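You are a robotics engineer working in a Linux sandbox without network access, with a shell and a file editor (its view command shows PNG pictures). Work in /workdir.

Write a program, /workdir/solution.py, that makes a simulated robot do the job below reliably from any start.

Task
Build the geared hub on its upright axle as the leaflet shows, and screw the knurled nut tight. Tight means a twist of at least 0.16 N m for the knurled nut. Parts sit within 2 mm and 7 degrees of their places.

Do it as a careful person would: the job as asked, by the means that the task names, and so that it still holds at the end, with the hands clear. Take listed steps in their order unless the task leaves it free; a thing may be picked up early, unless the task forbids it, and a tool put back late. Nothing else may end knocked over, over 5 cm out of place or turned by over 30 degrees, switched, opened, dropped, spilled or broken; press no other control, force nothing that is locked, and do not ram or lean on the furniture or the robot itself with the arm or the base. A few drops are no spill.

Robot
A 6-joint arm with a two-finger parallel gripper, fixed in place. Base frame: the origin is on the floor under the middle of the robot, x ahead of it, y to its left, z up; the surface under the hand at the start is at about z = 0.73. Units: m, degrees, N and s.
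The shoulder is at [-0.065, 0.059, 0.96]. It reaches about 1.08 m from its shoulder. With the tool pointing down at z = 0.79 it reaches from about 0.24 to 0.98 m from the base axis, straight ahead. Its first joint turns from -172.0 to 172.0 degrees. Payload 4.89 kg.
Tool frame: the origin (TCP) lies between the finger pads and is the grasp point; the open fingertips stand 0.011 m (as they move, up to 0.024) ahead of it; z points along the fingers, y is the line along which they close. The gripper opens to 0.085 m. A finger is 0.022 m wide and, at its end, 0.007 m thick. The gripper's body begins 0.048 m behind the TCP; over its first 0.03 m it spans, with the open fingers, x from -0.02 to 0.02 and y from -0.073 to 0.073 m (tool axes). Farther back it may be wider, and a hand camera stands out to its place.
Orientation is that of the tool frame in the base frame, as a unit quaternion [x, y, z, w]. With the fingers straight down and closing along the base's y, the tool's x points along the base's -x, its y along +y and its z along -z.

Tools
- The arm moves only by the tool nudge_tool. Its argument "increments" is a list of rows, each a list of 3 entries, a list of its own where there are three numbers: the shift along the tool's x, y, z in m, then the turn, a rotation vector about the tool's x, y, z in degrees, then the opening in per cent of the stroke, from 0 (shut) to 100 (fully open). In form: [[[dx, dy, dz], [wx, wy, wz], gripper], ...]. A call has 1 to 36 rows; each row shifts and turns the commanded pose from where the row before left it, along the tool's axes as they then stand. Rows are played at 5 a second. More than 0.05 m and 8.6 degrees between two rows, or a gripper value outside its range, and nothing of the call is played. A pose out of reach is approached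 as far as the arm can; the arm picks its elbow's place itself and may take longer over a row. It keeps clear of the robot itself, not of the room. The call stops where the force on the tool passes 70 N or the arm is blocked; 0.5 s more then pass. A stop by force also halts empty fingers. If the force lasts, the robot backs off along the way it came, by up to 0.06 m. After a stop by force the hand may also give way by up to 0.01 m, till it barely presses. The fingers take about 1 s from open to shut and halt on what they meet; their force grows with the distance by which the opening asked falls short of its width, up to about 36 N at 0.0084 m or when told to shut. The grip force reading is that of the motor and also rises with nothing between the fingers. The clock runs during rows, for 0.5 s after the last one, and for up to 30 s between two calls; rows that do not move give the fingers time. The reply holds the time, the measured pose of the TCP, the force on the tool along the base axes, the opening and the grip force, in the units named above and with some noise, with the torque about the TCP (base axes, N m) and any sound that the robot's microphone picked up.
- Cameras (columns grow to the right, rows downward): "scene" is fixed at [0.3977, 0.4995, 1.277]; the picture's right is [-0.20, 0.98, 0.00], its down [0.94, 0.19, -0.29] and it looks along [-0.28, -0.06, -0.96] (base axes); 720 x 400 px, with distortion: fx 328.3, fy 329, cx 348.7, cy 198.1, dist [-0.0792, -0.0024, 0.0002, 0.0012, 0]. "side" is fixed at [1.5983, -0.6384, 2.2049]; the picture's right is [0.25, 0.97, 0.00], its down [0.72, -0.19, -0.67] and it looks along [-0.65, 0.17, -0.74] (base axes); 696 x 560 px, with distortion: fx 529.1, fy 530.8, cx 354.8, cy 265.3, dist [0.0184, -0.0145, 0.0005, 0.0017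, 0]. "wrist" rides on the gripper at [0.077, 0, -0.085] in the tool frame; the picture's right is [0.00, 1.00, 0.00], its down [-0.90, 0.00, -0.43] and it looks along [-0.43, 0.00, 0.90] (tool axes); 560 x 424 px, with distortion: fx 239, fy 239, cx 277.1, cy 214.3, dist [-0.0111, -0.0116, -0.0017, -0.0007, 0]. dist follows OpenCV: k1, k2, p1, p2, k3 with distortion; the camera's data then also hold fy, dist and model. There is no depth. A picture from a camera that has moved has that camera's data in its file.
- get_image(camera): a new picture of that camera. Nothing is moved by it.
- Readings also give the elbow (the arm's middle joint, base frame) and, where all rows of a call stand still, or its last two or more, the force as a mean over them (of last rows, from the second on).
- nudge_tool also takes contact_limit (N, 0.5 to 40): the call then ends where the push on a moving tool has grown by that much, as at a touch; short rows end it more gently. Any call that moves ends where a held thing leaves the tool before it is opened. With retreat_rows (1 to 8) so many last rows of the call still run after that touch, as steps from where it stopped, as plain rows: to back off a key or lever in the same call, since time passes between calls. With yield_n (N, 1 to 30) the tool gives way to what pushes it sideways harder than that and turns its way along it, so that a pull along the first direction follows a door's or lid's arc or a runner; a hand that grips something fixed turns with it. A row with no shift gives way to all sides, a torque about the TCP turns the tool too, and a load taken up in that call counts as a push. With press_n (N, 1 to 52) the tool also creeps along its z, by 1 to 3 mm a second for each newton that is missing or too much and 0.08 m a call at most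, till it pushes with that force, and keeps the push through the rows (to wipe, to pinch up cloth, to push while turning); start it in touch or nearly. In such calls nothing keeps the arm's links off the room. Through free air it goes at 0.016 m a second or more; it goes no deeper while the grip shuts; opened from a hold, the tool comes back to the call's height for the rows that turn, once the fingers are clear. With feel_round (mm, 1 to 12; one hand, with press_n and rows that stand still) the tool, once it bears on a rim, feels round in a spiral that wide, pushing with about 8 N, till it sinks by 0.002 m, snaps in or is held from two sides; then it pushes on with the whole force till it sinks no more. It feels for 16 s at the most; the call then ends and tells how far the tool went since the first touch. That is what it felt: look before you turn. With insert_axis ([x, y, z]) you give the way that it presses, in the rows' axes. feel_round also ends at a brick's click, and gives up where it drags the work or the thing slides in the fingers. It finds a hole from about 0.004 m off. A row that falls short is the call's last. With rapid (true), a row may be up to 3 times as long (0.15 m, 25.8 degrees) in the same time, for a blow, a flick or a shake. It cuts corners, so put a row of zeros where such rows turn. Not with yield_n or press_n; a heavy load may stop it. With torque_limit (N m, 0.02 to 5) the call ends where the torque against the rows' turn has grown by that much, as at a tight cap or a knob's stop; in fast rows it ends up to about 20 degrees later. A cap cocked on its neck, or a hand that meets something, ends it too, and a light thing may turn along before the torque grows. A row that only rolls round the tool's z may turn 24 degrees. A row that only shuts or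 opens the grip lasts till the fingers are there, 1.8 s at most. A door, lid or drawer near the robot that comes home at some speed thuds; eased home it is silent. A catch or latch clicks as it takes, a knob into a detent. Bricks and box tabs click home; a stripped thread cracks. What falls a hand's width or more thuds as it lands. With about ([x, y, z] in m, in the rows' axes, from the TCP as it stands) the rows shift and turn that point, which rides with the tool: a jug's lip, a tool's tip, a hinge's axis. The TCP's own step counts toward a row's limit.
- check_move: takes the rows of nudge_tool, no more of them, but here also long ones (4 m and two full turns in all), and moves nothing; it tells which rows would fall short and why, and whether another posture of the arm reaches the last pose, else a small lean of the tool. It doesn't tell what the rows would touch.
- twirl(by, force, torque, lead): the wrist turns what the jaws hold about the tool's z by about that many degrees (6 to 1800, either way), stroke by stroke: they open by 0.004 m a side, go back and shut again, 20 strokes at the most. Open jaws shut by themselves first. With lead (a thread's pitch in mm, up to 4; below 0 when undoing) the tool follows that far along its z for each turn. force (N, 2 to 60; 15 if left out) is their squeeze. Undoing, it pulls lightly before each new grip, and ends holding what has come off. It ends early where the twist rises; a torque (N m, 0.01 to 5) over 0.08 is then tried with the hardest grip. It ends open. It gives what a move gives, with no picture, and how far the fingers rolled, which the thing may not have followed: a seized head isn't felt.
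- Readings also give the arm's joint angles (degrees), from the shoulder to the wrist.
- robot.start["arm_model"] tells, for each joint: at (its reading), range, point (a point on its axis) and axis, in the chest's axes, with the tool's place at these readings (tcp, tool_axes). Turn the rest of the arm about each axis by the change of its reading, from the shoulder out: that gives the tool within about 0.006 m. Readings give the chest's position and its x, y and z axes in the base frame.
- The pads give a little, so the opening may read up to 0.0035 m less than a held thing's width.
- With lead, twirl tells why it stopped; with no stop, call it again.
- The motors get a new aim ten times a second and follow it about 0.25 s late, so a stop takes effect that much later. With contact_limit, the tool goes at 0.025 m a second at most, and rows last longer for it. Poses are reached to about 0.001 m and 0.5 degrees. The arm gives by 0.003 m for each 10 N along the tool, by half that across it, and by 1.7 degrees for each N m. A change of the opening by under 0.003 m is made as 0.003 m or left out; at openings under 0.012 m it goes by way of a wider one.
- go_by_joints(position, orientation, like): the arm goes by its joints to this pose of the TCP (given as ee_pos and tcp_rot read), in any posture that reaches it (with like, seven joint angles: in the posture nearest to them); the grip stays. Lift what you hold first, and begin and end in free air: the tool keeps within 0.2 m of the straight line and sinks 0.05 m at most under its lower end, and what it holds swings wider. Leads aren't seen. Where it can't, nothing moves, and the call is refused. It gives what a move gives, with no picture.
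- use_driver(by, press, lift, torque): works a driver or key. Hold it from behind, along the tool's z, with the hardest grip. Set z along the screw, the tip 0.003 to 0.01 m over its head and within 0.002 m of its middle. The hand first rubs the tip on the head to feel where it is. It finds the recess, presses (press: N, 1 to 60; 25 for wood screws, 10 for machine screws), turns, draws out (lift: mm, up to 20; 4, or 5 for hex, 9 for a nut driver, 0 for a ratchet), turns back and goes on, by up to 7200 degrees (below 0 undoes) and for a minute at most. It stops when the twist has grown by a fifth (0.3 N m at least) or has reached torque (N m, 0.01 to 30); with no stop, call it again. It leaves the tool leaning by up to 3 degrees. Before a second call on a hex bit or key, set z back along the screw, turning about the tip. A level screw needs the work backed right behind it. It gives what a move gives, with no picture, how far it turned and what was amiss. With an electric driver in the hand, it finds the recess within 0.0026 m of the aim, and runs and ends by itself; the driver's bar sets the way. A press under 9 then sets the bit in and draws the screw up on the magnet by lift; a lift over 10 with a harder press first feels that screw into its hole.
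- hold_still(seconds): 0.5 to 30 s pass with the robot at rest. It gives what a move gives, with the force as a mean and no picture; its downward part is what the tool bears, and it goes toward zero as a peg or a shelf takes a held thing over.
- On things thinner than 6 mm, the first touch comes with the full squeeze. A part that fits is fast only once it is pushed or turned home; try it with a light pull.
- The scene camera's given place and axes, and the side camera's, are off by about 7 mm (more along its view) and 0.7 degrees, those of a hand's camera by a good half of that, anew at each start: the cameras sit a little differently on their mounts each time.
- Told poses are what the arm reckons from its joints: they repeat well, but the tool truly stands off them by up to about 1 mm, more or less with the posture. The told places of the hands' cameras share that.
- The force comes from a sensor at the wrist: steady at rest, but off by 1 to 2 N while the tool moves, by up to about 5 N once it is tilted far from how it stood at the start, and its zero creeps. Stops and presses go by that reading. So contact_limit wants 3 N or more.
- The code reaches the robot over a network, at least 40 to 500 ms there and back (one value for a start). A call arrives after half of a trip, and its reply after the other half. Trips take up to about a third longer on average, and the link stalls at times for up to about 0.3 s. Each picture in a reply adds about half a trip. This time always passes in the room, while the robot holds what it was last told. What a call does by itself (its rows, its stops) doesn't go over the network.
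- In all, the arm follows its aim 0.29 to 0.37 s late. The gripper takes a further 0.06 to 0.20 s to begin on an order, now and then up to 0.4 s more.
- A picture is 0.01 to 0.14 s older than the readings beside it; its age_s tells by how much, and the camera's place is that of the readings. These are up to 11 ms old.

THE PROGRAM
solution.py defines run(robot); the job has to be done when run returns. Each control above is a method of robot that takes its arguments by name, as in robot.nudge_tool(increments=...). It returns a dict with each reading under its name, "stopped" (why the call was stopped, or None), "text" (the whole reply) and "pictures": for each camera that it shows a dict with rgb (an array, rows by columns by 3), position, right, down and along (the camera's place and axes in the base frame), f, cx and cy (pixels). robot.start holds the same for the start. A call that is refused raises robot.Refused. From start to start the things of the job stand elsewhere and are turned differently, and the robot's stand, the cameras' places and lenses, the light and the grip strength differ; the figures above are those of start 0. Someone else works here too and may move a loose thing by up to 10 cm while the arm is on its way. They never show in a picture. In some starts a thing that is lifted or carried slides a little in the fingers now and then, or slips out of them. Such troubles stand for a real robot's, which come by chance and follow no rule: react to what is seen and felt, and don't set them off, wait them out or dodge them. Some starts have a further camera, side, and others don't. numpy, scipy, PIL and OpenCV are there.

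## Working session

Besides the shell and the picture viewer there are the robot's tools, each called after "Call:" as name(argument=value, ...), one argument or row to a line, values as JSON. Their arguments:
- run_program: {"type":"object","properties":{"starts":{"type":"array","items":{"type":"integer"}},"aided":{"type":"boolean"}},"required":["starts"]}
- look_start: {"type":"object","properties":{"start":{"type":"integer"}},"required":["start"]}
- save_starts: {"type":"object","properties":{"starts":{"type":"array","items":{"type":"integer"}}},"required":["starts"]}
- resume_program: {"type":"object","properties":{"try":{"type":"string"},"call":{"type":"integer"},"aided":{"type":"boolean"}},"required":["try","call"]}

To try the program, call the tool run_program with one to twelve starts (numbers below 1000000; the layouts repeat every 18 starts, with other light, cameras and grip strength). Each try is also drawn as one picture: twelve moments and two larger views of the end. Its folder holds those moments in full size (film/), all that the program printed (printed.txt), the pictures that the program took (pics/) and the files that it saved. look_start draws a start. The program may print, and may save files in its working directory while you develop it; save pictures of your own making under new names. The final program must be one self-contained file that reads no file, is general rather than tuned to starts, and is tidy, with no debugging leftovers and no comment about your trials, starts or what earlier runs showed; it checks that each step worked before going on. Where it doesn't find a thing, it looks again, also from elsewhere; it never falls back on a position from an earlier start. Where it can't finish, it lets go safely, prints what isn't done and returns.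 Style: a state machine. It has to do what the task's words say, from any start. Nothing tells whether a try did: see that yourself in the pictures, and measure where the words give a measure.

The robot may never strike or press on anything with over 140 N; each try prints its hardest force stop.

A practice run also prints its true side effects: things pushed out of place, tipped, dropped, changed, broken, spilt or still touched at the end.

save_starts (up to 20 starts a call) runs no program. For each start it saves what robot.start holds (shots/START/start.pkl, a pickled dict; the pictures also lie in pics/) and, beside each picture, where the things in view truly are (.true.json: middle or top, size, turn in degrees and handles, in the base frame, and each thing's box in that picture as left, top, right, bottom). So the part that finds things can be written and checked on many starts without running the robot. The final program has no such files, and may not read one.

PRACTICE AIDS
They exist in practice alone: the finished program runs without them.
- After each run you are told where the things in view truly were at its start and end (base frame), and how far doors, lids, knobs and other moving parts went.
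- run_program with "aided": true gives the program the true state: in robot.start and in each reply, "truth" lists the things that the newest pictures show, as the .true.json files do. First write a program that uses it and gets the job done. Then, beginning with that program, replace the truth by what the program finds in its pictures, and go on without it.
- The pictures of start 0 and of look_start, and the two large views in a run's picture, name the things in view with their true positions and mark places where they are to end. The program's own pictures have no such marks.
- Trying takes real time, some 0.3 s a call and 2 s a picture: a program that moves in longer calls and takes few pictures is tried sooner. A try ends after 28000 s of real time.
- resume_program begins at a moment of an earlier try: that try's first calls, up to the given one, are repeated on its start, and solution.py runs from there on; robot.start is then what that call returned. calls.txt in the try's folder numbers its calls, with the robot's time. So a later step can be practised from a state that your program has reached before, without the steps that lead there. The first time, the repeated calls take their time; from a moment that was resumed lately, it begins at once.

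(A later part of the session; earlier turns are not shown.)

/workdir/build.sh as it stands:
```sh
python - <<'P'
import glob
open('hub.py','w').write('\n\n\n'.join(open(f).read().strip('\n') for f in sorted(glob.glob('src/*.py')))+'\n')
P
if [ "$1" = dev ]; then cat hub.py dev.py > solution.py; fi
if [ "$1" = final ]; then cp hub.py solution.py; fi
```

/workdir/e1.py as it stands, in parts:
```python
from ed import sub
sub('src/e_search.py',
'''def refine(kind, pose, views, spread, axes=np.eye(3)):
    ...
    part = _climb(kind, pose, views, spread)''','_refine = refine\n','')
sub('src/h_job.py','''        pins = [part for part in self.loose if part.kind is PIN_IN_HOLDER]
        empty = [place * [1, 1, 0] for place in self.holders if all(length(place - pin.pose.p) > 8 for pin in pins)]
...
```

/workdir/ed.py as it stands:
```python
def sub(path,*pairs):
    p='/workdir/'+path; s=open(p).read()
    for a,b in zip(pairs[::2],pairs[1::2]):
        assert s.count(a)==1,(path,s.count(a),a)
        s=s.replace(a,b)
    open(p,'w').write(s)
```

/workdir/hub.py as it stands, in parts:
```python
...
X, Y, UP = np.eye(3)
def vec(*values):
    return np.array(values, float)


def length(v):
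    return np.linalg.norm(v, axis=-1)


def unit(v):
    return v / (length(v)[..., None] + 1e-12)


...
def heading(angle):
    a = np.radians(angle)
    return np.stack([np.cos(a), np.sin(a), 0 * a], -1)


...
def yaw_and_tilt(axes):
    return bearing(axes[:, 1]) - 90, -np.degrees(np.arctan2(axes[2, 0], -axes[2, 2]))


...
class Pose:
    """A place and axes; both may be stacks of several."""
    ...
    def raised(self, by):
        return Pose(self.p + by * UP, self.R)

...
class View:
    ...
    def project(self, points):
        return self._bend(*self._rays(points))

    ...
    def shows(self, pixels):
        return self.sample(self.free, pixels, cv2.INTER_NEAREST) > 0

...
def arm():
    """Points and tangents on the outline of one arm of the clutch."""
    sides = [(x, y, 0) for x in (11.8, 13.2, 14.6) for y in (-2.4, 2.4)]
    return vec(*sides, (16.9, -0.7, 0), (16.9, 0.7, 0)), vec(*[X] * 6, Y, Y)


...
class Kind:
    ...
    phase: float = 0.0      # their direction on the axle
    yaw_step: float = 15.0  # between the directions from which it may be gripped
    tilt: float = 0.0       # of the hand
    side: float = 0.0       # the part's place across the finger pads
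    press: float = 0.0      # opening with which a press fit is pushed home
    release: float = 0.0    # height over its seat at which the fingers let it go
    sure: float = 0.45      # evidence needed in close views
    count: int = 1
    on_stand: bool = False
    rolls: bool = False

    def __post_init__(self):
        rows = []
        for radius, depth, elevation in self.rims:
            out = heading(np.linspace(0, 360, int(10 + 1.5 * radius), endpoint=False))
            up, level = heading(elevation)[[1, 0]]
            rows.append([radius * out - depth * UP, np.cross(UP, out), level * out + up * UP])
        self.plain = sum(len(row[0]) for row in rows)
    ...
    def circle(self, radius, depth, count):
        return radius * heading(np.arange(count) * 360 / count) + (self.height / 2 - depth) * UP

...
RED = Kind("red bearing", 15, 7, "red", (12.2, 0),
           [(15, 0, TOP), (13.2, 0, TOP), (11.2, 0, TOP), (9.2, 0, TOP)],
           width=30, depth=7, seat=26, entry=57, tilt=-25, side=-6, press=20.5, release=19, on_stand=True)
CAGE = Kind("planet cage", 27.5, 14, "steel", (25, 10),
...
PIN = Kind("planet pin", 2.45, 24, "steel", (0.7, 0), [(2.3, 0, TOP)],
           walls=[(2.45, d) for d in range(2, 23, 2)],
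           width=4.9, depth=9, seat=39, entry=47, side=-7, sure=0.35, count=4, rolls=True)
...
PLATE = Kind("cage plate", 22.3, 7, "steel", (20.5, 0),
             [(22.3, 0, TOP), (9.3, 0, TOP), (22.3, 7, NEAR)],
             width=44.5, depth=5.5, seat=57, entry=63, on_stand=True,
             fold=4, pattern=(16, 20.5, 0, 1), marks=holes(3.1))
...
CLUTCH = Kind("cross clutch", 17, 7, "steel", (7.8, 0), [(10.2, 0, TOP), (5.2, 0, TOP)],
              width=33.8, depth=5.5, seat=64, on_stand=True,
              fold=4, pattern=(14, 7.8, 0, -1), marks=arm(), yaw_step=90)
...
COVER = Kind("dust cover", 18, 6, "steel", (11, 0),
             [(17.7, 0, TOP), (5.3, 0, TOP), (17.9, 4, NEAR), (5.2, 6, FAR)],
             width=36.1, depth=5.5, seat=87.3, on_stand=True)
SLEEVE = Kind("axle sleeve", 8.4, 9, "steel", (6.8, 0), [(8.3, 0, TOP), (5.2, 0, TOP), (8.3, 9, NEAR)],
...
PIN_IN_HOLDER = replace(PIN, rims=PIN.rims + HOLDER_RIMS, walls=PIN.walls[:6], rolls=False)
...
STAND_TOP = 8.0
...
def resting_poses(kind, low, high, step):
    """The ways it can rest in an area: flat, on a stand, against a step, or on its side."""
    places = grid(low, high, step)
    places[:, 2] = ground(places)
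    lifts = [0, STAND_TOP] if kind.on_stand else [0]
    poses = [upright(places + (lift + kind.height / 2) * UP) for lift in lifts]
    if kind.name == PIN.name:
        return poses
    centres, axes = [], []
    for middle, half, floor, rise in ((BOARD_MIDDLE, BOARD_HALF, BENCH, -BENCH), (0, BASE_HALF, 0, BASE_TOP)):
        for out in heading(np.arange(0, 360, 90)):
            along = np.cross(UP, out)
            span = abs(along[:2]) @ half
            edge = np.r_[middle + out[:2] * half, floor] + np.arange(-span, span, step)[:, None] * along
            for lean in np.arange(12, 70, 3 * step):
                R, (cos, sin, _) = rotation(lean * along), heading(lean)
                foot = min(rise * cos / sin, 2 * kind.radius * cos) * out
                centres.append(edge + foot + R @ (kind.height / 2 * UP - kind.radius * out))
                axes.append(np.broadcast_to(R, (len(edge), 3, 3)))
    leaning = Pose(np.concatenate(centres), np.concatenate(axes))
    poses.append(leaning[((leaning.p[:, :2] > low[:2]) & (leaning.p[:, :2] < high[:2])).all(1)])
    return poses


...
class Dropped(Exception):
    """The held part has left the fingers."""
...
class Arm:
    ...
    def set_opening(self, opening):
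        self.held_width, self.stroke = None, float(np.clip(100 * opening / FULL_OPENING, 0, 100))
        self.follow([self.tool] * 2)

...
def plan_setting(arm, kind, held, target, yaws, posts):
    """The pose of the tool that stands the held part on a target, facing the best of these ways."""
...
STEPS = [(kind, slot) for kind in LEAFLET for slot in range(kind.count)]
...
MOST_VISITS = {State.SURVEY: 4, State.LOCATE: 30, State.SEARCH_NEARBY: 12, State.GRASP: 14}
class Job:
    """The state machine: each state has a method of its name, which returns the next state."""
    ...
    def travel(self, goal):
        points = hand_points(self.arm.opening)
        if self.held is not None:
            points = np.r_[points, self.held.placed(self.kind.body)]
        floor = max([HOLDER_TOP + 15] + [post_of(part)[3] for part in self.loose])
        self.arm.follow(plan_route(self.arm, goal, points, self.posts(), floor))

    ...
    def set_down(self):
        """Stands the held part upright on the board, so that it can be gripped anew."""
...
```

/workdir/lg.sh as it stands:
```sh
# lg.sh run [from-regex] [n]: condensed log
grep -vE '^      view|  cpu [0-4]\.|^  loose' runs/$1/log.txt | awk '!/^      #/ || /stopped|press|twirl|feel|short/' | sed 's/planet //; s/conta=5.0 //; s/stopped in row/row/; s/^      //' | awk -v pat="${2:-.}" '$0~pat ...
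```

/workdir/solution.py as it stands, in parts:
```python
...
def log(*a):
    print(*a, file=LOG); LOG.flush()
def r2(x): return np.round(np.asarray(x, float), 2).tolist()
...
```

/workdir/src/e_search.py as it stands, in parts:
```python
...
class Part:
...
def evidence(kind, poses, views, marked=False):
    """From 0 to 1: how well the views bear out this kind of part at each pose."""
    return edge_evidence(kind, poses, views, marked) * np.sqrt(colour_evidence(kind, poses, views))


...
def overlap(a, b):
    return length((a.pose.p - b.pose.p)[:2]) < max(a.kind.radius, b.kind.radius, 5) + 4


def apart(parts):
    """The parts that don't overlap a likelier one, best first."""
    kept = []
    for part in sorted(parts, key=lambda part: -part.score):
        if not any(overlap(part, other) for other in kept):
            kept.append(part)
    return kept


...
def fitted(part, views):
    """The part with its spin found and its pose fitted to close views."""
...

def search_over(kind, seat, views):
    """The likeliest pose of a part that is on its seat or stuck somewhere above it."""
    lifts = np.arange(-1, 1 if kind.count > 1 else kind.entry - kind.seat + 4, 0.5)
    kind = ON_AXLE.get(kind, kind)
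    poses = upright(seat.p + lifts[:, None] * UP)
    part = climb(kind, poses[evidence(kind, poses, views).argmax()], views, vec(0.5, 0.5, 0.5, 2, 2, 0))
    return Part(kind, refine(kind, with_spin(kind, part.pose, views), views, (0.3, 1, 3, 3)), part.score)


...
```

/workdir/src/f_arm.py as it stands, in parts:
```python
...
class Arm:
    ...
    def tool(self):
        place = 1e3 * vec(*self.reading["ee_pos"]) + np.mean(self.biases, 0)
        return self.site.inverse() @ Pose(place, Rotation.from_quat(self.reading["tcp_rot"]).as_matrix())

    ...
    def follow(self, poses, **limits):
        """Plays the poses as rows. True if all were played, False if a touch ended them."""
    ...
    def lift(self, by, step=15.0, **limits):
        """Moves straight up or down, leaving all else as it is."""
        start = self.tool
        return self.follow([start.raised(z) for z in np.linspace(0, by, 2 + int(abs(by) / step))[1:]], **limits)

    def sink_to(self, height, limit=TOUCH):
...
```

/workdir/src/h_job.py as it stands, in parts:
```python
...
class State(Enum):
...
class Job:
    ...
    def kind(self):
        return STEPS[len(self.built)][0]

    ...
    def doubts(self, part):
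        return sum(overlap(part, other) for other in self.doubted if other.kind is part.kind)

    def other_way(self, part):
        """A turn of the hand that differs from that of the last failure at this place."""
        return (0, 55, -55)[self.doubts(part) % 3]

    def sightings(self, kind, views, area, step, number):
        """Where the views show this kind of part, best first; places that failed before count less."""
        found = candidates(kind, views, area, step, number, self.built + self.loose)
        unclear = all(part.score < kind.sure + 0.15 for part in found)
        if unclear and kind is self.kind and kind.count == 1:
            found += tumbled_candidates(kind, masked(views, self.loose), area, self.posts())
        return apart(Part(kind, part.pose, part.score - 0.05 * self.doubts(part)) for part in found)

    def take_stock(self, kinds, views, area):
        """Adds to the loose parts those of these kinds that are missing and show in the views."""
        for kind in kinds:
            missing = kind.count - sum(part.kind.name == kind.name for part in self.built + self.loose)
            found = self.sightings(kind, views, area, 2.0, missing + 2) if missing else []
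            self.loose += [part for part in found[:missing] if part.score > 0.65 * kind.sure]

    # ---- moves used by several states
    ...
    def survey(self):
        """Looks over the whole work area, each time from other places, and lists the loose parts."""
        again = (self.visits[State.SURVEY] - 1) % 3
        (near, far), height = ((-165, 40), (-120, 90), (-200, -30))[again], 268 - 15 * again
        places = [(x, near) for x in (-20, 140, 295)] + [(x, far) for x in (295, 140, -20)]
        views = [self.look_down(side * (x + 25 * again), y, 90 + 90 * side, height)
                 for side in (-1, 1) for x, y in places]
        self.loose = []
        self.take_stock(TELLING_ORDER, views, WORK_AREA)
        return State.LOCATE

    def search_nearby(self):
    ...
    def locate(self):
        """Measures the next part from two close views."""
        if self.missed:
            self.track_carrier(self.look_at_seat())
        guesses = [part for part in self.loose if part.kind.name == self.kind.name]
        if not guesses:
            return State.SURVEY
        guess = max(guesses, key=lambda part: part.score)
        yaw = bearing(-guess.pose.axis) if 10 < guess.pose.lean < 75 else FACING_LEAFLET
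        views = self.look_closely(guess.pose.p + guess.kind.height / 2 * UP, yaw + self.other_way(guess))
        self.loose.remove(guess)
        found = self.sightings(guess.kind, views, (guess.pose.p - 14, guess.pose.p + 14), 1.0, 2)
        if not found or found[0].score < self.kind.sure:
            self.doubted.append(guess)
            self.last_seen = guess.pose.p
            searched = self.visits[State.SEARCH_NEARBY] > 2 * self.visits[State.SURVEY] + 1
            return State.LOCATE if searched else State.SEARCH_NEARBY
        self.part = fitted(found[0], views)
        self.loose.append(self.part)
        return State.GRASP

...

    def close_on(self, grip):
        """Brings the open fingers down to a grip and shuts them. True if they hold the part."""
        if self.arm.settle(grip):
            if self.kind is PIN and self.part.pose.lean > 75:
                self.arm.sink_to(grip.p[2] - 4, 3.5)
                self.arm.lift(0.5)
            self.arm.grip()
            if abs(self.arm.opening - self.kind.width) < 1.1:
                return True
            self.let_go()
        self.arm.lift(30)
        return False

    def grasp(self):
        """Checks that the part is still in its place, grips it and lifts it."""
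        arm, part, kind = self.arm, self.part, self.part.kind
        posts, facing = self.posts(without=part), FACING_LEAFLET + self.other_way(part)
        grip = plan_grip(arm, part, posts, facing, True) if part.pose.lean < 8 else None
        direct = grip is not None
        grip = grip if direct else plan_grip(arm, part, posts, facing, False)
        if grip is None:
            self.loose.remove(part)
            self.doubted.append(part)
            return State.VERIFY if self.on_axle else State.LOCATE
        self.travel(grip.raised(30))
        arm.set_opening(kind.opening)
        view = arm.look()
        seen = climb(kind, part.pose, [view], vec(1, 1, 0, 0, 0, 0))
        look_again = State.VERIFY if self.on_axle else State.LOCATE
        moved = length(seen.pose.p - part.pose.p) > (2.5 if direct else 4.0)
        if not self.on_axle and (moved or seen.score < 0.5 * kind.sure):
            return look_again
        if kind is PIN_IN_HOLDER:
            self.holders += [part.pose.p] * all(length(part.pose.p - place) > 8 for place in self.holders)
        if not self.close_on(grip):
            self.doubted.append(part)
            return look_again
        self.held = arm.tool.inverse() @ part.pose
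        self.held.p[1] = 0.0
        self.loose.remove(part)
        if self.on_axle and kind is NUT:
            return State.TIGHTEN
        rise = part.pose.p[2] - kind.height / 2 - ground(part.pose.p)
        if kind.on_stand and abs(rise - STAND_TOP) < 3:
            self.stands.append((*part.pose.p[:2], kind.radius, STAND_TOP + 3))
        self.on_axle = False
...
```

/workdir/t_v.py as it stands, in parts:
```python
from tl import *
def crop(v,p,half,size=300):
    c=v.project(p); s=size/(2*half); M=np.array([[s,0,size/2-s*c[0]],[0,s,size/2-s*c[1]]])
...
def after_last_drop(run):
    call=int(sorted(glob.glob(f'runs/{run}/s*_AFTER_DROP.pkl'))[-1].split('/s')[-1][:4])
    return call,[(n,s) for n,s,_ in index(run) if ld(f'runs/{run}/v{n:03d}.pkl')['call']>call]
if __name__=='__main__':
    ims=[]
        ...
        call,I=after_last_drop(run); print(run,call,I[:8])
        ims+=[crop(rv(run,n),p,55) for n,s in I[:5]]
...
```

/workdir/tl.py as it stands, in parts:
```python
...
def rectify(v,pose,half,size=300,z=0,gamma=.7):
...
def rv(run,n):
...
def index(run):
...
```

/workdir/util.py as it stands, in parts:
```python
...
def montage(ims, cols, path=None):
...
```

```bash
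cd /workdir && python - <<'E'
from ed import sub
sub('src/e_search.py','''    """The parts that don't overlap a likelier one, best first."""
    kept = []
    for part in sorted(parts, key=lambda part: -part.score):
''','''    """The parts that don't overlap an earlier one."""
    kept = []
    for part in parts:
''','''def search_over(kind, seat, views):''','''def best_fit(found, views):
    """The first of these sightings, fitted; if it leans, the one that shows the most detail once fitted."""
    if not 1 < found[0].pose.lean < 75:
        return fitted(found[0], views)
    fits = [fitted(fitted(part, views), views) for part in found[:6] if overlap(part, found[0])]
    return max(fits, key=lambda part: evidence(part.kind, part.pose[None], views, marked=True)[0])


def search_over(kind, seat, views):''')
sub('src/f_arm.py','''        start = self.tool
        return self.follow([start.raised(z) for z in np.linspace(0, by, 2 + int(abs(by) / step))[1:]], **limits)
''','''        heights = np.linspace(0, by, 2 + int(abs(by) / step))[1:]
        return self.follow([self.tool.raised(z) for z in heights], **limits)
''')
sub('src/h_job.py','''    def other_way(self, part):
''','''    def promise(self, part):
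        """Its score, less for each failure at this place."""
        return part.score - 0.05 * self.doubts(part)

    def other_way(self, part):
''','''        """Where the views show this kind of part, best first; places that failed before count less."""
''','''        """Where the views show this kind of part, the most promising place first."""
''','''        return apart(Part(kind, part.pose, part.score - 0.05 * self.doubts(part)) for part in found)
''','''        return sorted(found, key=self.promise, reverse=True)
''','''            found = self.sightings(kind, views, area, 2.0, missing + 2) if missing else []
            self.loose += [part for part in found[:missing] if part.score > 0.65 * kind.sure]
''','''            found = apart(self.sightings(kind, views, area, 2.0, missing + 2)) if missing else []
            self.loose += [part for part in found if part.score > 0.65 * kind.sure][:missing]

    def lose(self, part):
        """Notes a failure at this part's place. The search goes on nearby, and then everywhere."""
        self.loose = [other for other in self.loose if other is not part]
        self.doubted.append(part)
        self.last_seen = part.pose.p
        if self.on_axle:
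            return State.VERIFY
        searched = self.visits[State.SEARCH_NEARBY] > 2 * self.visits[State.SURVEY] + 1
        return State.LOCATE if searched else State.SEARCH_NEARBY
''','''        guess = max(guesses, key=lambda part: part.score)
''','''        guess = max(guesses, key=self.promise)
''','''        if not found or found[0].score < self.kind.sure:
            self.doubted.append(guess)
            self.last_seen = guess.pose.p
            searched = self.visits[State.SEARCH_NEARBY] > 2 * self.visits[State.SURVEY] + 1
            return State.LOCATE if searched else State.SEARCH_NEARBY
        self.part = fitted(found[0], views)
''','''        found = [part for part in found if part.score > self.kind.sure - 0.1 * bool(found[0].score > self.kind.sure)]
        if not found:
            return self.lose(guess)
        self.part = best_fit(found, views)
''','''        found = [part for part in found if part.score > self.kind.sure - 0.1 * bool(found[0].score > self.kind.sure)]
        if not found:
''','''        if not found or found[0].score < self.kind.sure:
''','''    def close_on(self, grip):
        """Brings the open fingers down to a grip and shuts them. True if they hold the part."""
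''','''    def close_on(self, grip, narrowest):
        """Brings the open fingers down to a grip and shuts them. True if they hold the part."""
''','''            if abs(self.arm.opening - self.kind.width) < 1.1:
''','''            if narrowest < self.arm.opening < self.kind.width + 1.1:
''','''        if grip is None:
            self.loose.remove(part)
            self.doubted.append(part)
            return State.VERIFY if self.on_axle else State.LOCATE
''','''        if grip is None:
            return self.lose(part)
''','''        look_again = State.VERIFY if self.on_axle else State.LOCATE
''','','''            return look_again
        if kind is PIN_IN_HOLDER:''','''            return State.LOCATE
        if kind is PIN_IN_HOLDER:''','''        if not self.close_on(grip):
            self.doubted.append(part)
            return look_again
''','''        if not self.close_on(grip, kind.width - 1.1 if direct else 0.75 * kind.width):
            return self.lose(part)
''')
E
sed -n '/def locate/,/def set_down/p' src/h_job.py
```

```text
    def locate(self):
        """Measures the next part from two close views."""
        if self.missed:
            self.track_carrier(self.look_at_seat())
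        guesses = [part for part in self.loose if part.kind.name == self.kind.name]
        if not guesses:
            return State.SURVEY
        guess = max(guesses, key=self.promise)
        yaw = bearing(-guess.pose.axis) if 10 < guess.pose.lean < 75 else FACING_LEAFLET
        views = self.look_closely(guess.pose.p + guess.kind.height / 2 * UP, yaw + self.other_way(guess))
        self.loose.remove(guess)
        found = self.sightings(guess.kind, views, (guess.pose.p - 14, guess.pose.p + 14), 1.0, 2)
        if not found or found[0].score < self.kind.sure:
            return self.lose(guess)
        self.part = best_fit(found, views)
        self.loose.append(self.part)
        return State.GRASP

    # ---- states: handling the part

    def close_on(self, grip, narrowest):
        """Brings the open fingers down to a grip and shuts them. True if they hold the part."""
        if self.arm.settle(grip):
            if self.kind is PIN and self.part.pose.lean > 75:
                self.arm.sink_to(grip.p[2] - 4, 3.5)
                self.arm.lift(0.5)
            self.arm.grip()
            if narrowest < self.arm.opening < self.kind.width + 1.1:
                return True
            self.let_go()
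        self.arm.lift(30)
        return False

    def grasp(self):
        """Checks that the part is still in its place, grips it and lifts it."""
        arm, part, kind = self.arm, self.part, self.part.kind
        posts, facing = self.posts(without=part), FACING_LEAFLET + self.other_way(part)
        grip = plan_grip(arm, part, posts, facing, True) if part.pose.lean < 8 else None
        direct = grip is not None
        grip = grip if direct else plan_grip(arm, part, posts, facing, False)
        if grip is None:
            return self.lose(part)
        self.travel(grip.raised(30))
        arm.set_opening(kind.opening)
        view = arm.look()
        seen = climb(kind, part.pose, [view], vec(1, 1, 0, 0, 0, 0))
        moved = length(seen.pose.p - part.pose.p) > (2.5 if direct else 4.0)
        if not self.on_axle and (moved or seen.score < 0.5 * kind.sure):
            return State.LOCATE
        if kind is PIN_IN_HOLDER:
            self.holders += [part.pose.p] * all(length(part.pose.p - place) > 8 for place in self.holders)
        if not self.close_on(grip, kind.width - 1.1 if direct else 0.75 * kind.width):
            return self.lose(part)
        self.held = arm.tool.inverse() @ part.pose
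        self.held.p[1] = 0.0
        self.loose.remove(part)
        if self.on_axle and kind is NUT:
            return State.TIGHTEN
        rise = part.pose.p[2] - kind.height / 2 - ground(part.pose.p)
        if kind.on_stand and abs(rise - STAND_TOP) < 3:
            self.stands.append((*part.pose.p[:2], kind.radius, STAND_TOP + 3))
        self.on_axle = False
        arm.lift(25, 10.0)
        return State.CARRY if direct else State.SET_DOWN

    def set_down(self):
```

```bash
cd /workdir && export OMP_NUM_THREADS=1 OPENBLAS_NUM_THREADS=1 && python - <<'E'
from ed import sub
sub('src/h_job.py','''            return State.LOCATE
        if kind is PIN_IN_HOLDER:''','''            return self.lose(part)
        if kind is PIN_IN_HOLDER:''')
E
sh build.sh; python - <<'E'
from t_v import *
run='034_start113'
I=index(run); ims=[]
for name,p,first in (('red',vec(-130,-115,8),1),('plate',vec(-130,-25,8),11),('clutch',vec(-130,70,8),13),('cover',vec(200,30,8),16)):
    best=[]
    for n,s,step in I:
        if step<first: continue
        d=ld(f'runs/{run}/v{n:03d}.pkl'); cam=Pose(*d['tool'])@Pose(*d['mount']); u=(p-cam.p)
        if unit(u)@cam.axis>0.75: best.append((length(u),n))
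    k=0
    for dist,n in sorted(best):
        v=rv(run,n)
        if v.shows(v.project(p[None]))[0] and k<3:
            k+=1; im=rectify(v,Pose(p),30,300,0); cv2.putText(im,'%s %d'%(name,dist),(2,12),0,.45,(0,0,255),1)
            for r in (10,20): cv2.circle(im,(150,150),r*5,(0,255,0),1)
            ims.append(im)
montage(ims,6,'t.png')
E
```

```text
(no output)
```

View /workdir/t.png

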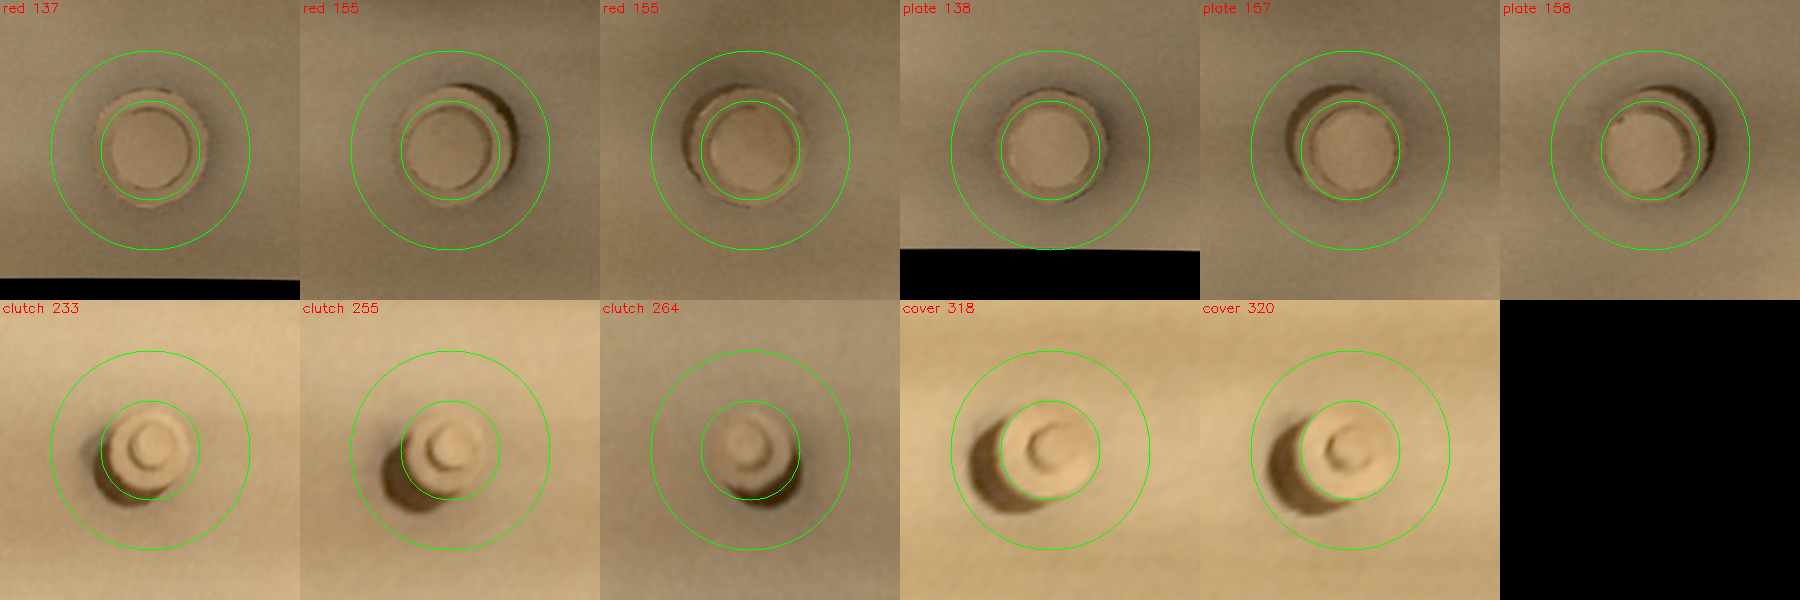

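```bash
cd /workdir && python - <<'E'
from ed import sub
sub('src/d_parts.py','''    on_stand: bool = False
''','''    stand: float = 0.0      # radius of the stand on which it is laid out
''','release=19, on_stand=True)','release=19, stand=12)','seat=57, entry=63, on_stand=True,','seat=57, entry=63, stand=12,','seat=64, on_stand=True,','seat=64, stand=8.5,','seat=87.3, on_stand=True)','seat=87.3, stand=10)')
sub('src/e_search.py','if kind.on_stand else','if kind.stand else')
sub('src/h_job.py','''        if kind.on_stand and abs(rise - STAND_TOP) < 3:
            self.stands.append((*part.pose.p[:2], kind.radius, STAND_TOP + 3))
''','''        if kind.stand and direct and abs(rise - STAND_TOP) < 2:
            self.stands.append((*part.pose.p[:2], kind.stand, STAND_TOP + 2))
''')
E
cat > stress3.py <<'E'

# practice only: drops parts again and again by their stands, to try the recovery
S3 = dict(n=0, home=None, k=0)
def next_kind(self):
    S3['k'] += 1; S3['n'] = 0; S3['home'] = None; self.visits.clear(); self.doubted.clear(); self.on_axle = False
    if S3['k'] >= len(PLAN3): return State.DONE
    STEPS[0] = (PLAN3[S3['k']][0], 0)
    return State.LOCATE
def carry(self):
    arm, kind = self.arm, self.kind
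    dice = S3.setdefault('dice', np.random.default_rng(int(arm.first_view.image.sum()) % 100000))
    if S3['n']: log('RESULT ok', kind.name, dict((k.name[:6], v) for k, v in self.visits.items()))
    if S3['home'] is None: S3['home'] = self.part.pose.p * [1, 1, 0]
    self.visits.clear(); self.doubted.clear()
    if S3['n'] >= PLAN3[S3['k']][1]:
        Job.set_down(self); return next_kind(self)
    S3['n'] += 1
    r = dice.uniform(0.15, 1.1) * max(kind.radius, 12); at = S3['home'] + r * heading(dice.uniform(0, 360)) + dice.uniform(22, 65) * UP
    self.travel(plan_setting(arm, kind, self.held, at, [yaw_and_tilt(arm.tool.R)[0], 90], []))
    arm.set_opening(kind.width + 15); arm.follow([arm.tool] * 2)
    log('  forced drop', r2(at - S3['home']))
    raise Dropped()
def finish(self):
    log('RESULT FAIL', self.kind.name, dict((k.name[:6], v) for k, v in self.visits.items()))
    if self.held is not None: Job.set_down(self)
    return next_kind(self)
Job.carry, Job.finish = carry, finish
MOST_VISITS[State.SURVEY] = 2
PLAN3 = [(RED, 4), (CLUTCH, 5), (PLATE, 3), (COVER, 4), (PIN, 5)]
E
sh build.sh dev; cat stress3.py >> solution.py; python -c "import solution"; grep -n on_stand hub.py
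```

```text
(no output)
```

Call:
run_program(
  starts=[121,110,122,116],
  aided=true,
)

```text
start 121: the program ran to its end; ended at 1775 s after 1419 calls; force stops 0; side effects: none; picture: runs/035_start121/film.png
truly, at the start (base frame, m): red bearing middle [0.332, 0.368, 0.753], turned -45.0 degrees; planet cage middle [0.392, 0.527, 0.749], turned -46.0 degrees; planet gear middle [0.636, 0.212, 0.747], turned 59.0 degrees; planet gear middle [0.733, 0.294, 0.747], turned -84.0 degrees; planet gear middle [0.636, 0.397, 0.747], turned -131.0 degrees; planet gear middle [0.753, 0.196, 0.747], turned 70.0 degrees; cage plate middle [0.396, 0.431, 0.753], turned -45.0 degrees; gear ring middle [0.36, 0.637, 0.754], turned -78.0 degrees; cross clutch middle [0.463, 0.499, 0.753], turned -45.0 degrees; hub shell middle [0.229, 0.605, 0.769], turned -105.0 degrees; blue bearing middle [0.572, 0.438, 0.746], turned -19.0 degrees; dust cover middle [0.668, 0.237, 0.753], turned -45.0 degrees; axle sleeve middle [0.808, 0.187, 0.746], turned -5.0 degrees; knurled nut middle [0.787, 0.264, 0.747], turned 25.0 degrees; blue nipple driver middle [0.154, 0.706, 0.796], turned -45.0 degrees; rim plug middle [0.064, 0.596, 0.752], turned -45.0 degrees
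truly, at the end (base frame, m): red bearing middle [0.304, 0.445, 0.745], turned 6.0 degrees; planet cage middle [0.392, 0.528, 0.749], turned -46.0 degrees; planet pin middle [0.665, 0.029, 0.754], turned -51.0 degrees; planet gear middle [0.636, 0.212, 0.747], turned 59.0 degrees; planet pin middle [0.587, 0.125, 0.749], turned -41.0 degrees; planet gear middle [0.733, 0.294, 0.747], turned -84.0 degrees; planet pin middle [0.594, 0.112, 0.744], turned -139.0 degrees; planet gear middle [0.636, 0.397, 0.747], turned -131.0 degrees; planet pin middle [0.613, 0.094, 0.744], turned -28.0 degrees; planet gear middle [0.753, 0.196, 0.747], turned 70.0 degrees; cage plate middle [0.446, 0.262, 0.745], turned -54.0 degrees; gear ring middle [0.36, 0.637, 0.754], turned -78.0 degrees; cross clutch middle [0.389, 0.318, 0.745], turned -19.0 degrees; hub shell middle [0.229, 0.605, 0.769], turned -105.0 degrees; blue bearing middle [0.572, 0.438, 0.746], turned -19.0 degrees; dust cover middle [0.566, 0.227, 0.745], turned -23.0 degrees
The red bearing slipped out of the fingers.
Giving up: no progress in state SET_DOWN.
The cross clutch slipped out of the fingers.
The cross clutch slipped out of the fingers.
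The cross clutch slipped out of the fingers.
The cross clutch slipped out of the fingers.
The cross clutch slipped out of the fingers.
The cage plate slipped out of the fingers.
The cage plate slipped out of the fingers.
The cage plate slipped out of the fingers.
The cage plate slipped out of the fingers.
The dust cover slipped out of the fingers.
The dust cover slipped out of the fingers.
The dust cover slipped out of the fingers.
The dust cover slipped out of the fingers.
The planet pin slipped out of the fingers.
The planet pin slipped out of the fingers.
The planet pin slipped out of the fingers.
The planet pin slipped out of the fingers.
The planet pin slipped out of the fingers.
The planet pin slipped out of the fingers.

start 110: the program ran to its end; ended at 2322 s after 1568 calls; force stops 1, the hardest at 70 N; side effects: none; picture: runs/035_start110/film.png
truly, at the start (base frame, m): red bearing middle [0.075, 0.595, 0.753], turned 0.0 degrees; planet cage middle [0.15, 0.588, 0.749], turned 126.0 degrees; planet gear middle [0.394, 0.637, 0.747], turned 50.0 degrees; planet gear middle [0.44, 0.616, 0.747], turned -14.0 degrees; planet gear middle [0.319, 0.733, 0.747], turned 99.0 degrees; planet gear middle [0.575, 0.612, 0.747], turned 129.0 degrees; cage plate middle [0.075, 0.685, 0.753], turned 0.0 degrees; gear ring middle [-0.009, 0.655, 0.754], turned -84.0 degrees; cross clutch middle [0.075, 0.78, 0.753], turned 0.0 degrees; hub shell middle [-0.071, 0.779, 0.769], turned -4.0 degrees; blue bearing middle [0.483, 0.557, 0.746], turned -90.0 degrees; dust cover middle [0.405, 0.74, 0.753], turned 0.0 degrees; knurled nut middle [0.531, 0.529, 0.742], turned 42.0 degrees; blue nipple driver middle [-0.29, 0.708, 0.796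], turned 0.0 degrees; rim plug middle [-0.276, 0.567, 0.752], turned 0.0 degrees; rim plug middle [-0.276, 0.603, 0.752], turned 0.0 degrees
truly, at the end (base frame, m): red bearing middle [0.251, 0.59, 0.745], turned 4.0 degrees; planet cage middle [0.15, 0.588, 0.749], turned 126.0 degrees; planet pin middle [0.506, 0.564, 0.744], turned -80.0 degrees; planet gear middle [0.394, 0.637, 0.747], turned 50.0 degrees; planet pin middle [0.46, 0.691, 0.754], turned 6.0 degrees; planet gear middle [0.44, 0.616, 0.747], turned -14.0 degrees; planet pin middle [0.502, 0.591, 0.744], turned -75.0 degrees; planet gear middle [0.319, 0.733, 0.747], turned 99.0 degrees; planet pin middle [0.49, 0.603, 0.744], turned 0.0 degrees; planet gear middle [0.575, 0.612, 0.747], turned 129.0 degrees; cage plate middle [-0.08, 0.589, 0.745], turned 1.0 degrees; gear ring middle [-0.009, 0.655, 0.754], turned -84.0 degrees; cross clutch middle [-0.109, 0.671, 0.745], turned -2.0 degrees; hub shell middle [-0.071, 0.779, 0.769], turned -4.0 degrees; blue bearing middle [0.533, 0.586, 0.746], turned -92.0 degrees; dust cover middle [0.418, 0.725, 0.76], turned 90.0 degrees
The red bearing slipped out of the fingers.
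Giving up: no progress in state SET_DOWN.
The cross clutch slipped out of the fingers.
The cross clutch slipped out of the fingers.
The cross clutch slipped out of the fingers.
The cross clutch slipped out of the fingers.
The cross clutch slipped out of the fingers.
The cage plate slipped out of the fingers.
The cage plate slipped out of the fingers.
The cage plate slipped out of the fingers.
The cage plate slipped out of the fingers.
The cage plate slipped out of the fingers.
A move failed: stopped in row 5: the force on the tool passed its limit at 70 N (the readings are from after the stop); the commanded pose is now the measured one
The dust cover slipped out of the fingers.
Giving up: no progress in state SURVEY.
The planet pin slipped out of the fingers.
The planet pin slipped out of the fingers.
The planet pin slipped out of the fingers.
The planet pin slipped out of the fingers.
The planet pin slipped out of the fingers.
The planet pin slipped out of the fingers.

start 122: the program ran to its end; ended at 1877 s after 1414 calls; force stops 0; side effects: none; picture: runs/035_start122/film.png
truly, at the start (base frame, m): red bearing middle [0.125, 0.595, 0.753], turned 0.0 degrees; planet cage middle [0.055, 0.578, 0.749], turned 41.0 degrees; planet pin middle [0.38, 0.585, 0.754], turned 0.0 degrees; planet pin middle [0.43, 0.585, 0.754], turned 0.0 degrees; planet pin middle [0.48, 0.585, 0.754], turned 0.0 degrees; planet gear middle [0.46, 0.557, 0.747], turned -74.0 degrees; planet pin middle [0.53, 0.585, 0.754], turned 0.0 degrees; planet gear middle [0.595, 0.57, 0.747], turned -5.0 degrees; cage plate middle [0.125, 0.685, 0.753], turned 0.0 degrees; gear ring middle [0.252, 0.576, 0.754], turned 110.0 degrees; hub shell middle [0.005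, 0.674, 0.769], turned 171.0 degrees; dust cover middle [0.455, 0.74, 0.753], turned 0.0 degrees; axle sleeve middle [0.58, 0.675, 0.746], turned 33.0 degrees; knurled nut middle [0.396, 0.719, 0.747], turned 113.0 degrees
truly, at the end (base frame, m): red bearing middle [-0.08, 0.59, 0.745], turned -130.0 degrees; planet cage middle [0.055, 0.578, 0.749], turned 41.0 degrees; planet pin middle [0.421, 0.65, 0.754], turned 60.0 degrees; planet pin middle [0.464, 0.59, 0.744], turned 157.0 degrees; planet pin middle [0.478, 0.581, 0.763], turned 1.0 degrees; planet gear middle [0.46, 0.557, 0.747], turned -74.0 degrees; planet pin middle [0.472, 0.577, 0.754], turned 2.0 degrees; planet gear middle [0.595, 0.57, 0.747], turned -5.0 degrees; cage plate middle [0.08, 0.74, 0.745], turned -5.0 degrees; gear ring middle [0.252, 0.576, 0.754], turned 110.0 degrees; hub shell middle [0.006, 0.703, 0.769], turned -163.0 degrees; dust cover middle [0.499, 0.678, 0.745], turned -50.0 degrees; axle sleeve middle [0.58, 0.675, 0.746], turned 33.0 degrees; knurled nut middle [0.396, 0.719, 0.747], turned 113.0 degrees; hub axle middle [0.255, 0.71, 0.799], turned 0.0 degrees; hub gear parts board middle [0.255, 0.69, 0.741], turned 0.0 degrees
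The red bearing slipped out of the fingers.
The red bearing slipped out of the fingers.
The red bearing slipped out of the fingers.
The red bearing slipped out of the fingers.
The cross clutch slipped out of the fingers.
The cross clutch slipped out of the fingers.
The cross clutch slipped out of the fingers.
The cross clutch slipped out of the fingers.
The cross clutch slipped out of the fingers.
The cage plate slipped out of the fingers.
The cage plate slipped out of the fingers.
The cage plate slipped out of the fingers.
The dust cover slipped out of the fingers.
The dust cover slipped out of the fingers.
The dust cover slipped out of the fingers.
The dust cover slipped out of the fingers.
The planet pin slipped out of the fingers.
The planet pin slipped out of the fingers.
The planet pin slipped out of the fingers.
The planet pin slipped out of the fingers.
The planet pin slipped out of the fingers.

start 116: the program ran to its end; ended at 2024 s after 1468 calls; force stops 0; side effects: none; picture: runs/035_start116/film.png
truly, at the start (base frame, m): red bearing middle [0.025, 0.645, 0.753], turned 0.0 degrees; planet cage middle [-0.218, 0.694, 0.749], turned 108.0 degrees; planet gear middle [0.279, 0.593, 0.747], turned 123.0 degrees; planet gear middle [0.316, 0.569, 0.738], turned 178.0 degrees; planet gear middle [0.277, 0.787, 0.747], turned 73.0 degrees; planet gear middle [0.463, 0.662, 0.747], turned -92.0 degrees; cage plate middle [0.025, 0.735, 0.753], turned 0.0 degrees; gear ring middle [-0.084, 0.679, 0.754], turned -143.0 degrees; cross clutch middle [0.025, 0.83, 0.753], turned 0.0 degrees; hub shell middle [-0.097, 0.84, 0.769], turned 124.0 degrees; blue bearing middle [0.126, 0.856, 0.746], turned -76.0 degrees; dust cover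 middle [0.355, 0.79, 0.753], turned 0.0 degrees; axle sleeve middle [0.501, 0.838, 0.746], turned 129.0 degrees; knurled nut middle [0.286, 0.673, 0.747], turned -89.0 degrees; plug rack middle [-0.38, 0.635, 0.741], turned 0.0 degrees; blue nipple driver middle [-0.34, 0.758, 0.796], turned 0.0 degrees
truly, at the end (base frame, m): red bearing middle [0.11, 0.65, 0.745], turned -2.0 degrees; planet cage middle [-0.218, 0.694, 0.749], turned 108.0 degrees; planet pin middle [0.437, 0.664, 0.744], turned -16.0 degrees; planet gear middle [0.279, 0.593, 0.747], turned 123.0 degrees; planet pin middle [0.398, 0.628, 0.744], turned -4.0 degrees; planet gear middle [0.316, 0.569, 0.738], turned 178.0 degrees; planet pin middle [0.437, 0.614, 0.744], turned 3.0 degrees; planet gear middle [0.277, 0.787, 0.747], turned 73.0 degrees; planet pin middle [0.4, 0.709, 0.754], turned 165.0 degrees; planet gear middle [0.463, 0.662, 0.747], turned -92.0 degrees; cage plate middle [-0.04, 0.75, 0.745], turned 46.0 degrees; gear ring middle [-0.084, 0.679, 0.754], turned -143.0 degrees; cross clutch middle [0.19, 0.65, 0.745], turned 2.0 degrees; hub shell middle [-0.097, 0.84, 0.769], turned 124.0 degrees; blue bearing middle [0.126, 0.856, 0.746], turned -76.0 degrees; dust cover middle [0.375, 0.785, 0.76], turned -53.0 degrees
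The red bearing slipped out of the fingers.
Giving up: no progress in state SET_DOWN.
The cross clutch slipped out of the fingers.
The cross clutch slipped out of the fingers.
The cross clutch slipped out of the fingers.
The cross clutch slipped out of the fingers.
The cross clutch slipped out of the fingers.
The cage plate slipped out of the fingers.
The cage plate slipped out of the fingers.
The cage plate slipped out of the fingers.
The dust cover slipped out of the fingers.
The dust cover slipped out of the fingers.
The dust cover slipped out of the fingers.
The dust cover slipped out of the fingers.
Giving up: no progress in state SURVEY.
The planet pin slipped out of the fingers.
The planet pin slipped out of the fingers.
The planet pin slipped out of the fingers.
The planet pin slipped out of the fingers.
The planet pin slipped out of the fingers.
```

```bash
cd /workdir; for r in 121 110 122 116; do echo == $r; grep RESULT runs/035_start$r/log.txt | sed "s/RESULT //; s/'//g; s/AFTER_: 1, //; s/CARRY: 1//" | cut -c1-120; done; sh lg.sh 035_start121 'forced' 24 170
```

```text
== 121
FAIL red bearing {SEARCH: 1, LOCATE: 9, GRASP: 9, SET_DO: 9, FINISH: 1}
ok cross clutch {SEARCH: 1, LOCATE: 2, GRASP: 2, SET_DO: 1, }
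ok cross clutch {SEARCH: 1, LOCATE: 1, GRASP: 1, }
ok cross clutch {SEARCH: 1, LOCATE: 2, GRASP: 2, SET_DO: 1, }
ok cross clutch {SEARCH: 1, LOCATE: 2, GRASP: 2, SET_DO: 1, }
ok cross clutch {SEARCH: 1, LOCATE: 2, GRASP: 2, SET_DO: 1, }
ok cage plate {AFTER_: 2, SEARCH: 2, LOCATE: 3, GRASP: 3, SET_DO: 1, }
ok cage plate {SEARCH: 1, LOCATE: 2, GRASP: 2, SET_DO: 1, }
ok cage plate {SEARCH: 1, LOCATE: 2, GRASP: 2, SET_DO: 1, }
ok dust cover {SEARCH: 3, LOCATE: 5, GRASP: 4, SURVEY: 1, }
ok dust cover {SEARCH: 1, LOCATE: 1, GRASP: 1, }
ok dust cover {SEARCH: 1, LOCATE: 2, GRASP: 2, SET_DO: 1, }
ok dust cover {SEARCH: 1, LOCATE: 2, GRASP: 2, SET_DO: 1, }
ok planet pin {SEARCH: 1, LOCATE: 1, GRASP: 1, }
ok planet pin {AFTER_: 2, SEARCH: 2, LOCATE: 2, GRASP: 2, }
ok planet pin {SEARCH: 1, LOCATE: 1, GRASP: 1, }
ok planet pin {SEARCH: 1, LOCATE: 2, GRASP: 2, SET_DO: 1, }
ok planet pin {SEARCH: 1, LOCATE: 2, GRASP: 2, SET_DO: 1, }
== 110
FAIL red bearing {SEARCH: 1, LOCATE: 9, GRASP: 9, SET_DO: 9, FINISH: 1}
ok cross clutch {SEARCH: 1, LOCATE: 2, GRASP: 2, SET_DO: 1, }
ok cross clutch {SEARCH: 1, LOCATE: 2, GRASP: 2, SET_DO: 1, }
ok cross clutch {SEARCH: 1, LOCATE: 2, GRASP: 2, SET_DO: 1, }
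ok cross clutch {SEARCH: 1, LOCATE: 2, GRASP: 2, SET_DO: 1, }
ok cross clutch {SEARCH: 1, LOCATE: 2, GRASP: 2, SET_DO: 1, }
ok cage plate {AFTER_: 2, SEARCH: 2, LOCATE: 3, GRASP: 3, SET_DO: 1, }
ok cage plate {SEARCH: 1, LOCATE: 2, GRASP: 2, SET_DO: 1, }
ok cage plate {SEARCH: 1, LOCATE: 2, GRASP: 2, BACK_O: 1, }
FAIL dust cover {SEARCH: 6, LOCATE: 10, GRASP: 1, SURVEY: 3, FINISH: 1}
ok planet pin {AFTER_: 2, SEARCH: 2, LOCATE: 2, GRASP: 2, SET_DO: 1, }
ok planet pin {SEARCH: 1, LOCATE: 1, GRASP: 1, }
ok planet pin {SEARCH: 2, LOCATE: 2, GRASP: 2, }
ok planet pin {SEARCH: 2, LOCATE: 8, GRASP: 6, SURVEY: 1, SET_DO: 1, }
ok planet pin {SEARCH: 2, LOCATE: 4, GRASP: 4, SET_DO: 1, }
== 122
ok red bearing {SEARCH: 1, LOCATE: 3, GRASP: 3, SET_DO: 2, }
ok red bearing {SEARCH: 1, LOCATE: 3, GRASP: 3, SET_DO: 2, }
ok red bearing {SEARCH: 1, LOCATE: 1, GRASP: 1, }
ok red bearing {SEARCH: 2, LOCATE: 5, GRASP: 4, SURVEY: 1, SET_DO: 1, }
ok cross clutch {SEARCH: 1, LOCATE: 2, GRASP: 2, SET_DO: 1, }
ok cross clutch {SEARCH: 1, LOCATE: 2, GRASP: 2, SET_DO: 1, }
ok cross clutch {SEARCH: 1, LOCATE: 2, GRASP: 2, SET_DO: 1, }
ok cross clutch {SEARCH: 1, LOCATE: 2, GRASP: 2, SET_DO: 1, }
ok cross clutch {SEARCH: 1, LOCATE: 2, GRASP: 2, SET_DO: 1, }
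ok cage plate {SEARCH: 1, LOCATE: 2, GRASP: 2, SET_DO: 1, }
ok cage plate {SEARCH: 1, LOCATE: 2, GRASP: 2, SET_DO: 1, }
ok cage plate {SEARCH: 1, LOCATE: 2, GRASP: 2, SET_DO: 1, }
ok dust cover {SEARCH: 1, LOCATE: 1, GRASP: 1, }
ok dust cover {SEARCH: 1, LOCATE: 2, GRASP: 2, SET_DO: 1, }
ok dust cover {SEARCH: 1, LOCATE: 1, GRASP: 1, }
ok dust cover {SEARCH: 1, LOCATE: 1, GRASP: 1, }
ok planet pin {SEARCH: 1, LOCATE: 1, GRASP: 1, }
ok planet pin {SEARCH: 1, LOCATE: 1, GRASP: 1, }
ok planet pin {SEARCH: 1, LOCATE: 1, GRASP: 1, }
ok planet pin {SEARCH: 2, LOCATE: 4, GRASP: 3, SET_DO: 1, }
ok planet pin {SEARCH: 1, LOCATE: 1, GRASP: 1, }
== 116
FAIL red bearing {SEARCH: 1, LOCATE: 9, GRASP: 9, SET_DO: 9, FINISH: 1}
ok cross clutch {SEARCH: 1, LOCATE: 2, GRASP: 2, SET_DO: 1, }
ok cross clutch {SEARCH: 1, LOCATE: 2, GRASP: 2, SET_DO: 1, }
ok cross clutch {SEARCH: 1, LOCATE: 2, GRASP: 2, SET_DO: 1, }
ok cross clutch {SEARCH: 1, LOCATE: 2, GRASP: 2, SET_DO: 1, }
ok cross clutch {SEARCH: 1, LOCATE: 2, GRASP: 2, SET_DO: 1, }
ok cage plate {SEARCH: 1, LOCATE: 2, GRASP: 2, SET_DO: 1, }
ok cage plate {SEARCH: 1, LOCATE: 2, GRASP: 2, SET_DO: 1, }
ok cage plate {SEARCH: 1, LOCATE: 2, GRASP: 2, SET_DO: 1, }
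ok dust cover {SEARCH: 1, LOCATE: 1, GRASP: 1, }
ok dust cover {SEARCH: 1, LOCATE: 2, GRASP: 2, SET_DO: 1, }
ok dust cover {SEARCH: 1, LOCATE: 2, GRASP: 2, SET_DO: 1, }
FAIL dust cover {SEARCH: 6, LOCATE: 10, GRASP: 1, SURVEY: 3, FINISH: 1}
ok planet pin {SEARCH: 1, LOCATE: 1, GRASP: 1, }
ok planet pin {SEARCH: 1, LOCATE: 1, GRASP: 1, }
ok planet pin {SEARCH: 1, LOCATE: 2, GRASP: 2, SET_DO: 1, }
ok planet pin {SEARCH: 1, LOCATE: 1, GRASP: 1, }
ok planet pin {SEARCH: 1, LOCATE: 2, GRASP: 2, SET_DO: 1, }
  forced drop [-1.72, 3.5, 43.14]
AFTER_DROP step 0 red bearing call 77
  dropped at [-132.17, -107.09, 66.51]
SEARCH_NEARBY step 0 red bearing call 79
  truth TRUE [-146.4, -78.1, 3.0] tilt 180 yaw 51
LOCATE step 0 red bearing call 91
  located red bearing [-146.87, -76.89, 3.78] lean 0.0 spin -0.0 score 0.77 TRUE [-146.4, -78.1, 3.0] tilt 180 yaw 51
GRASP step 0 red bearing call 97
  climb [0.7, 0.64, 0.0] score 0.76 TRUE [-146.4, -78.1, 3.0] tilt 180 yaw 51
  held [0.09, 0.0, 20.53] level tilt 0.2
SET_DOWN step 0 red bearing call 107
#113 t145 r3 [-204.98, -79.57, 24.31] [89.8, -0.1] w30.0 F [-0.0, -0.1, 0.4] Mz 0.0 row 3: TOUCH
LOCATE step 0 red bearing call 115
  located red bearing [-204.85, -79.74, 3.65] lean 0.0 spin -0.1 score 0.75 TRUE [-204.4, -80.7, 3.0] tilt 180 yaw 51
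GRASP step 0 red bearing call 123
  climb [1.14, 0.56, -0.0] score 0.74 TRUE [-204.4, -80.7, 3.0] tilt 180 yaw 51
  held [0.52, 0.0, 20.87] level tilt 0.2
SET_DOWN step 0 red bearing call 133
#139 t177 r3 [-204.64, -79.36, 24.02] [89.6, -0.1] w30.0 F [0.1, -0.2, 0.0] Mz -0.01 row 3: TOUCH
LOCATE step 0 red bearing call 141
  located red bearing [-204.76, -80.13, 3.72] lean 0.0 spin -0.0 score 0.76 TRUE [-204.4, -80.7, 3.0] tilt 180 yaw 51
GRASP step 0 red bearing call 149
  climb [0.73, 0.5, -0.0] score 0.72 TRUE [-204.4, -80.7, 3.0] tilt 180 yaw 51
  held [-0.65, 0.0, 21.0] level tilt -0.1
```

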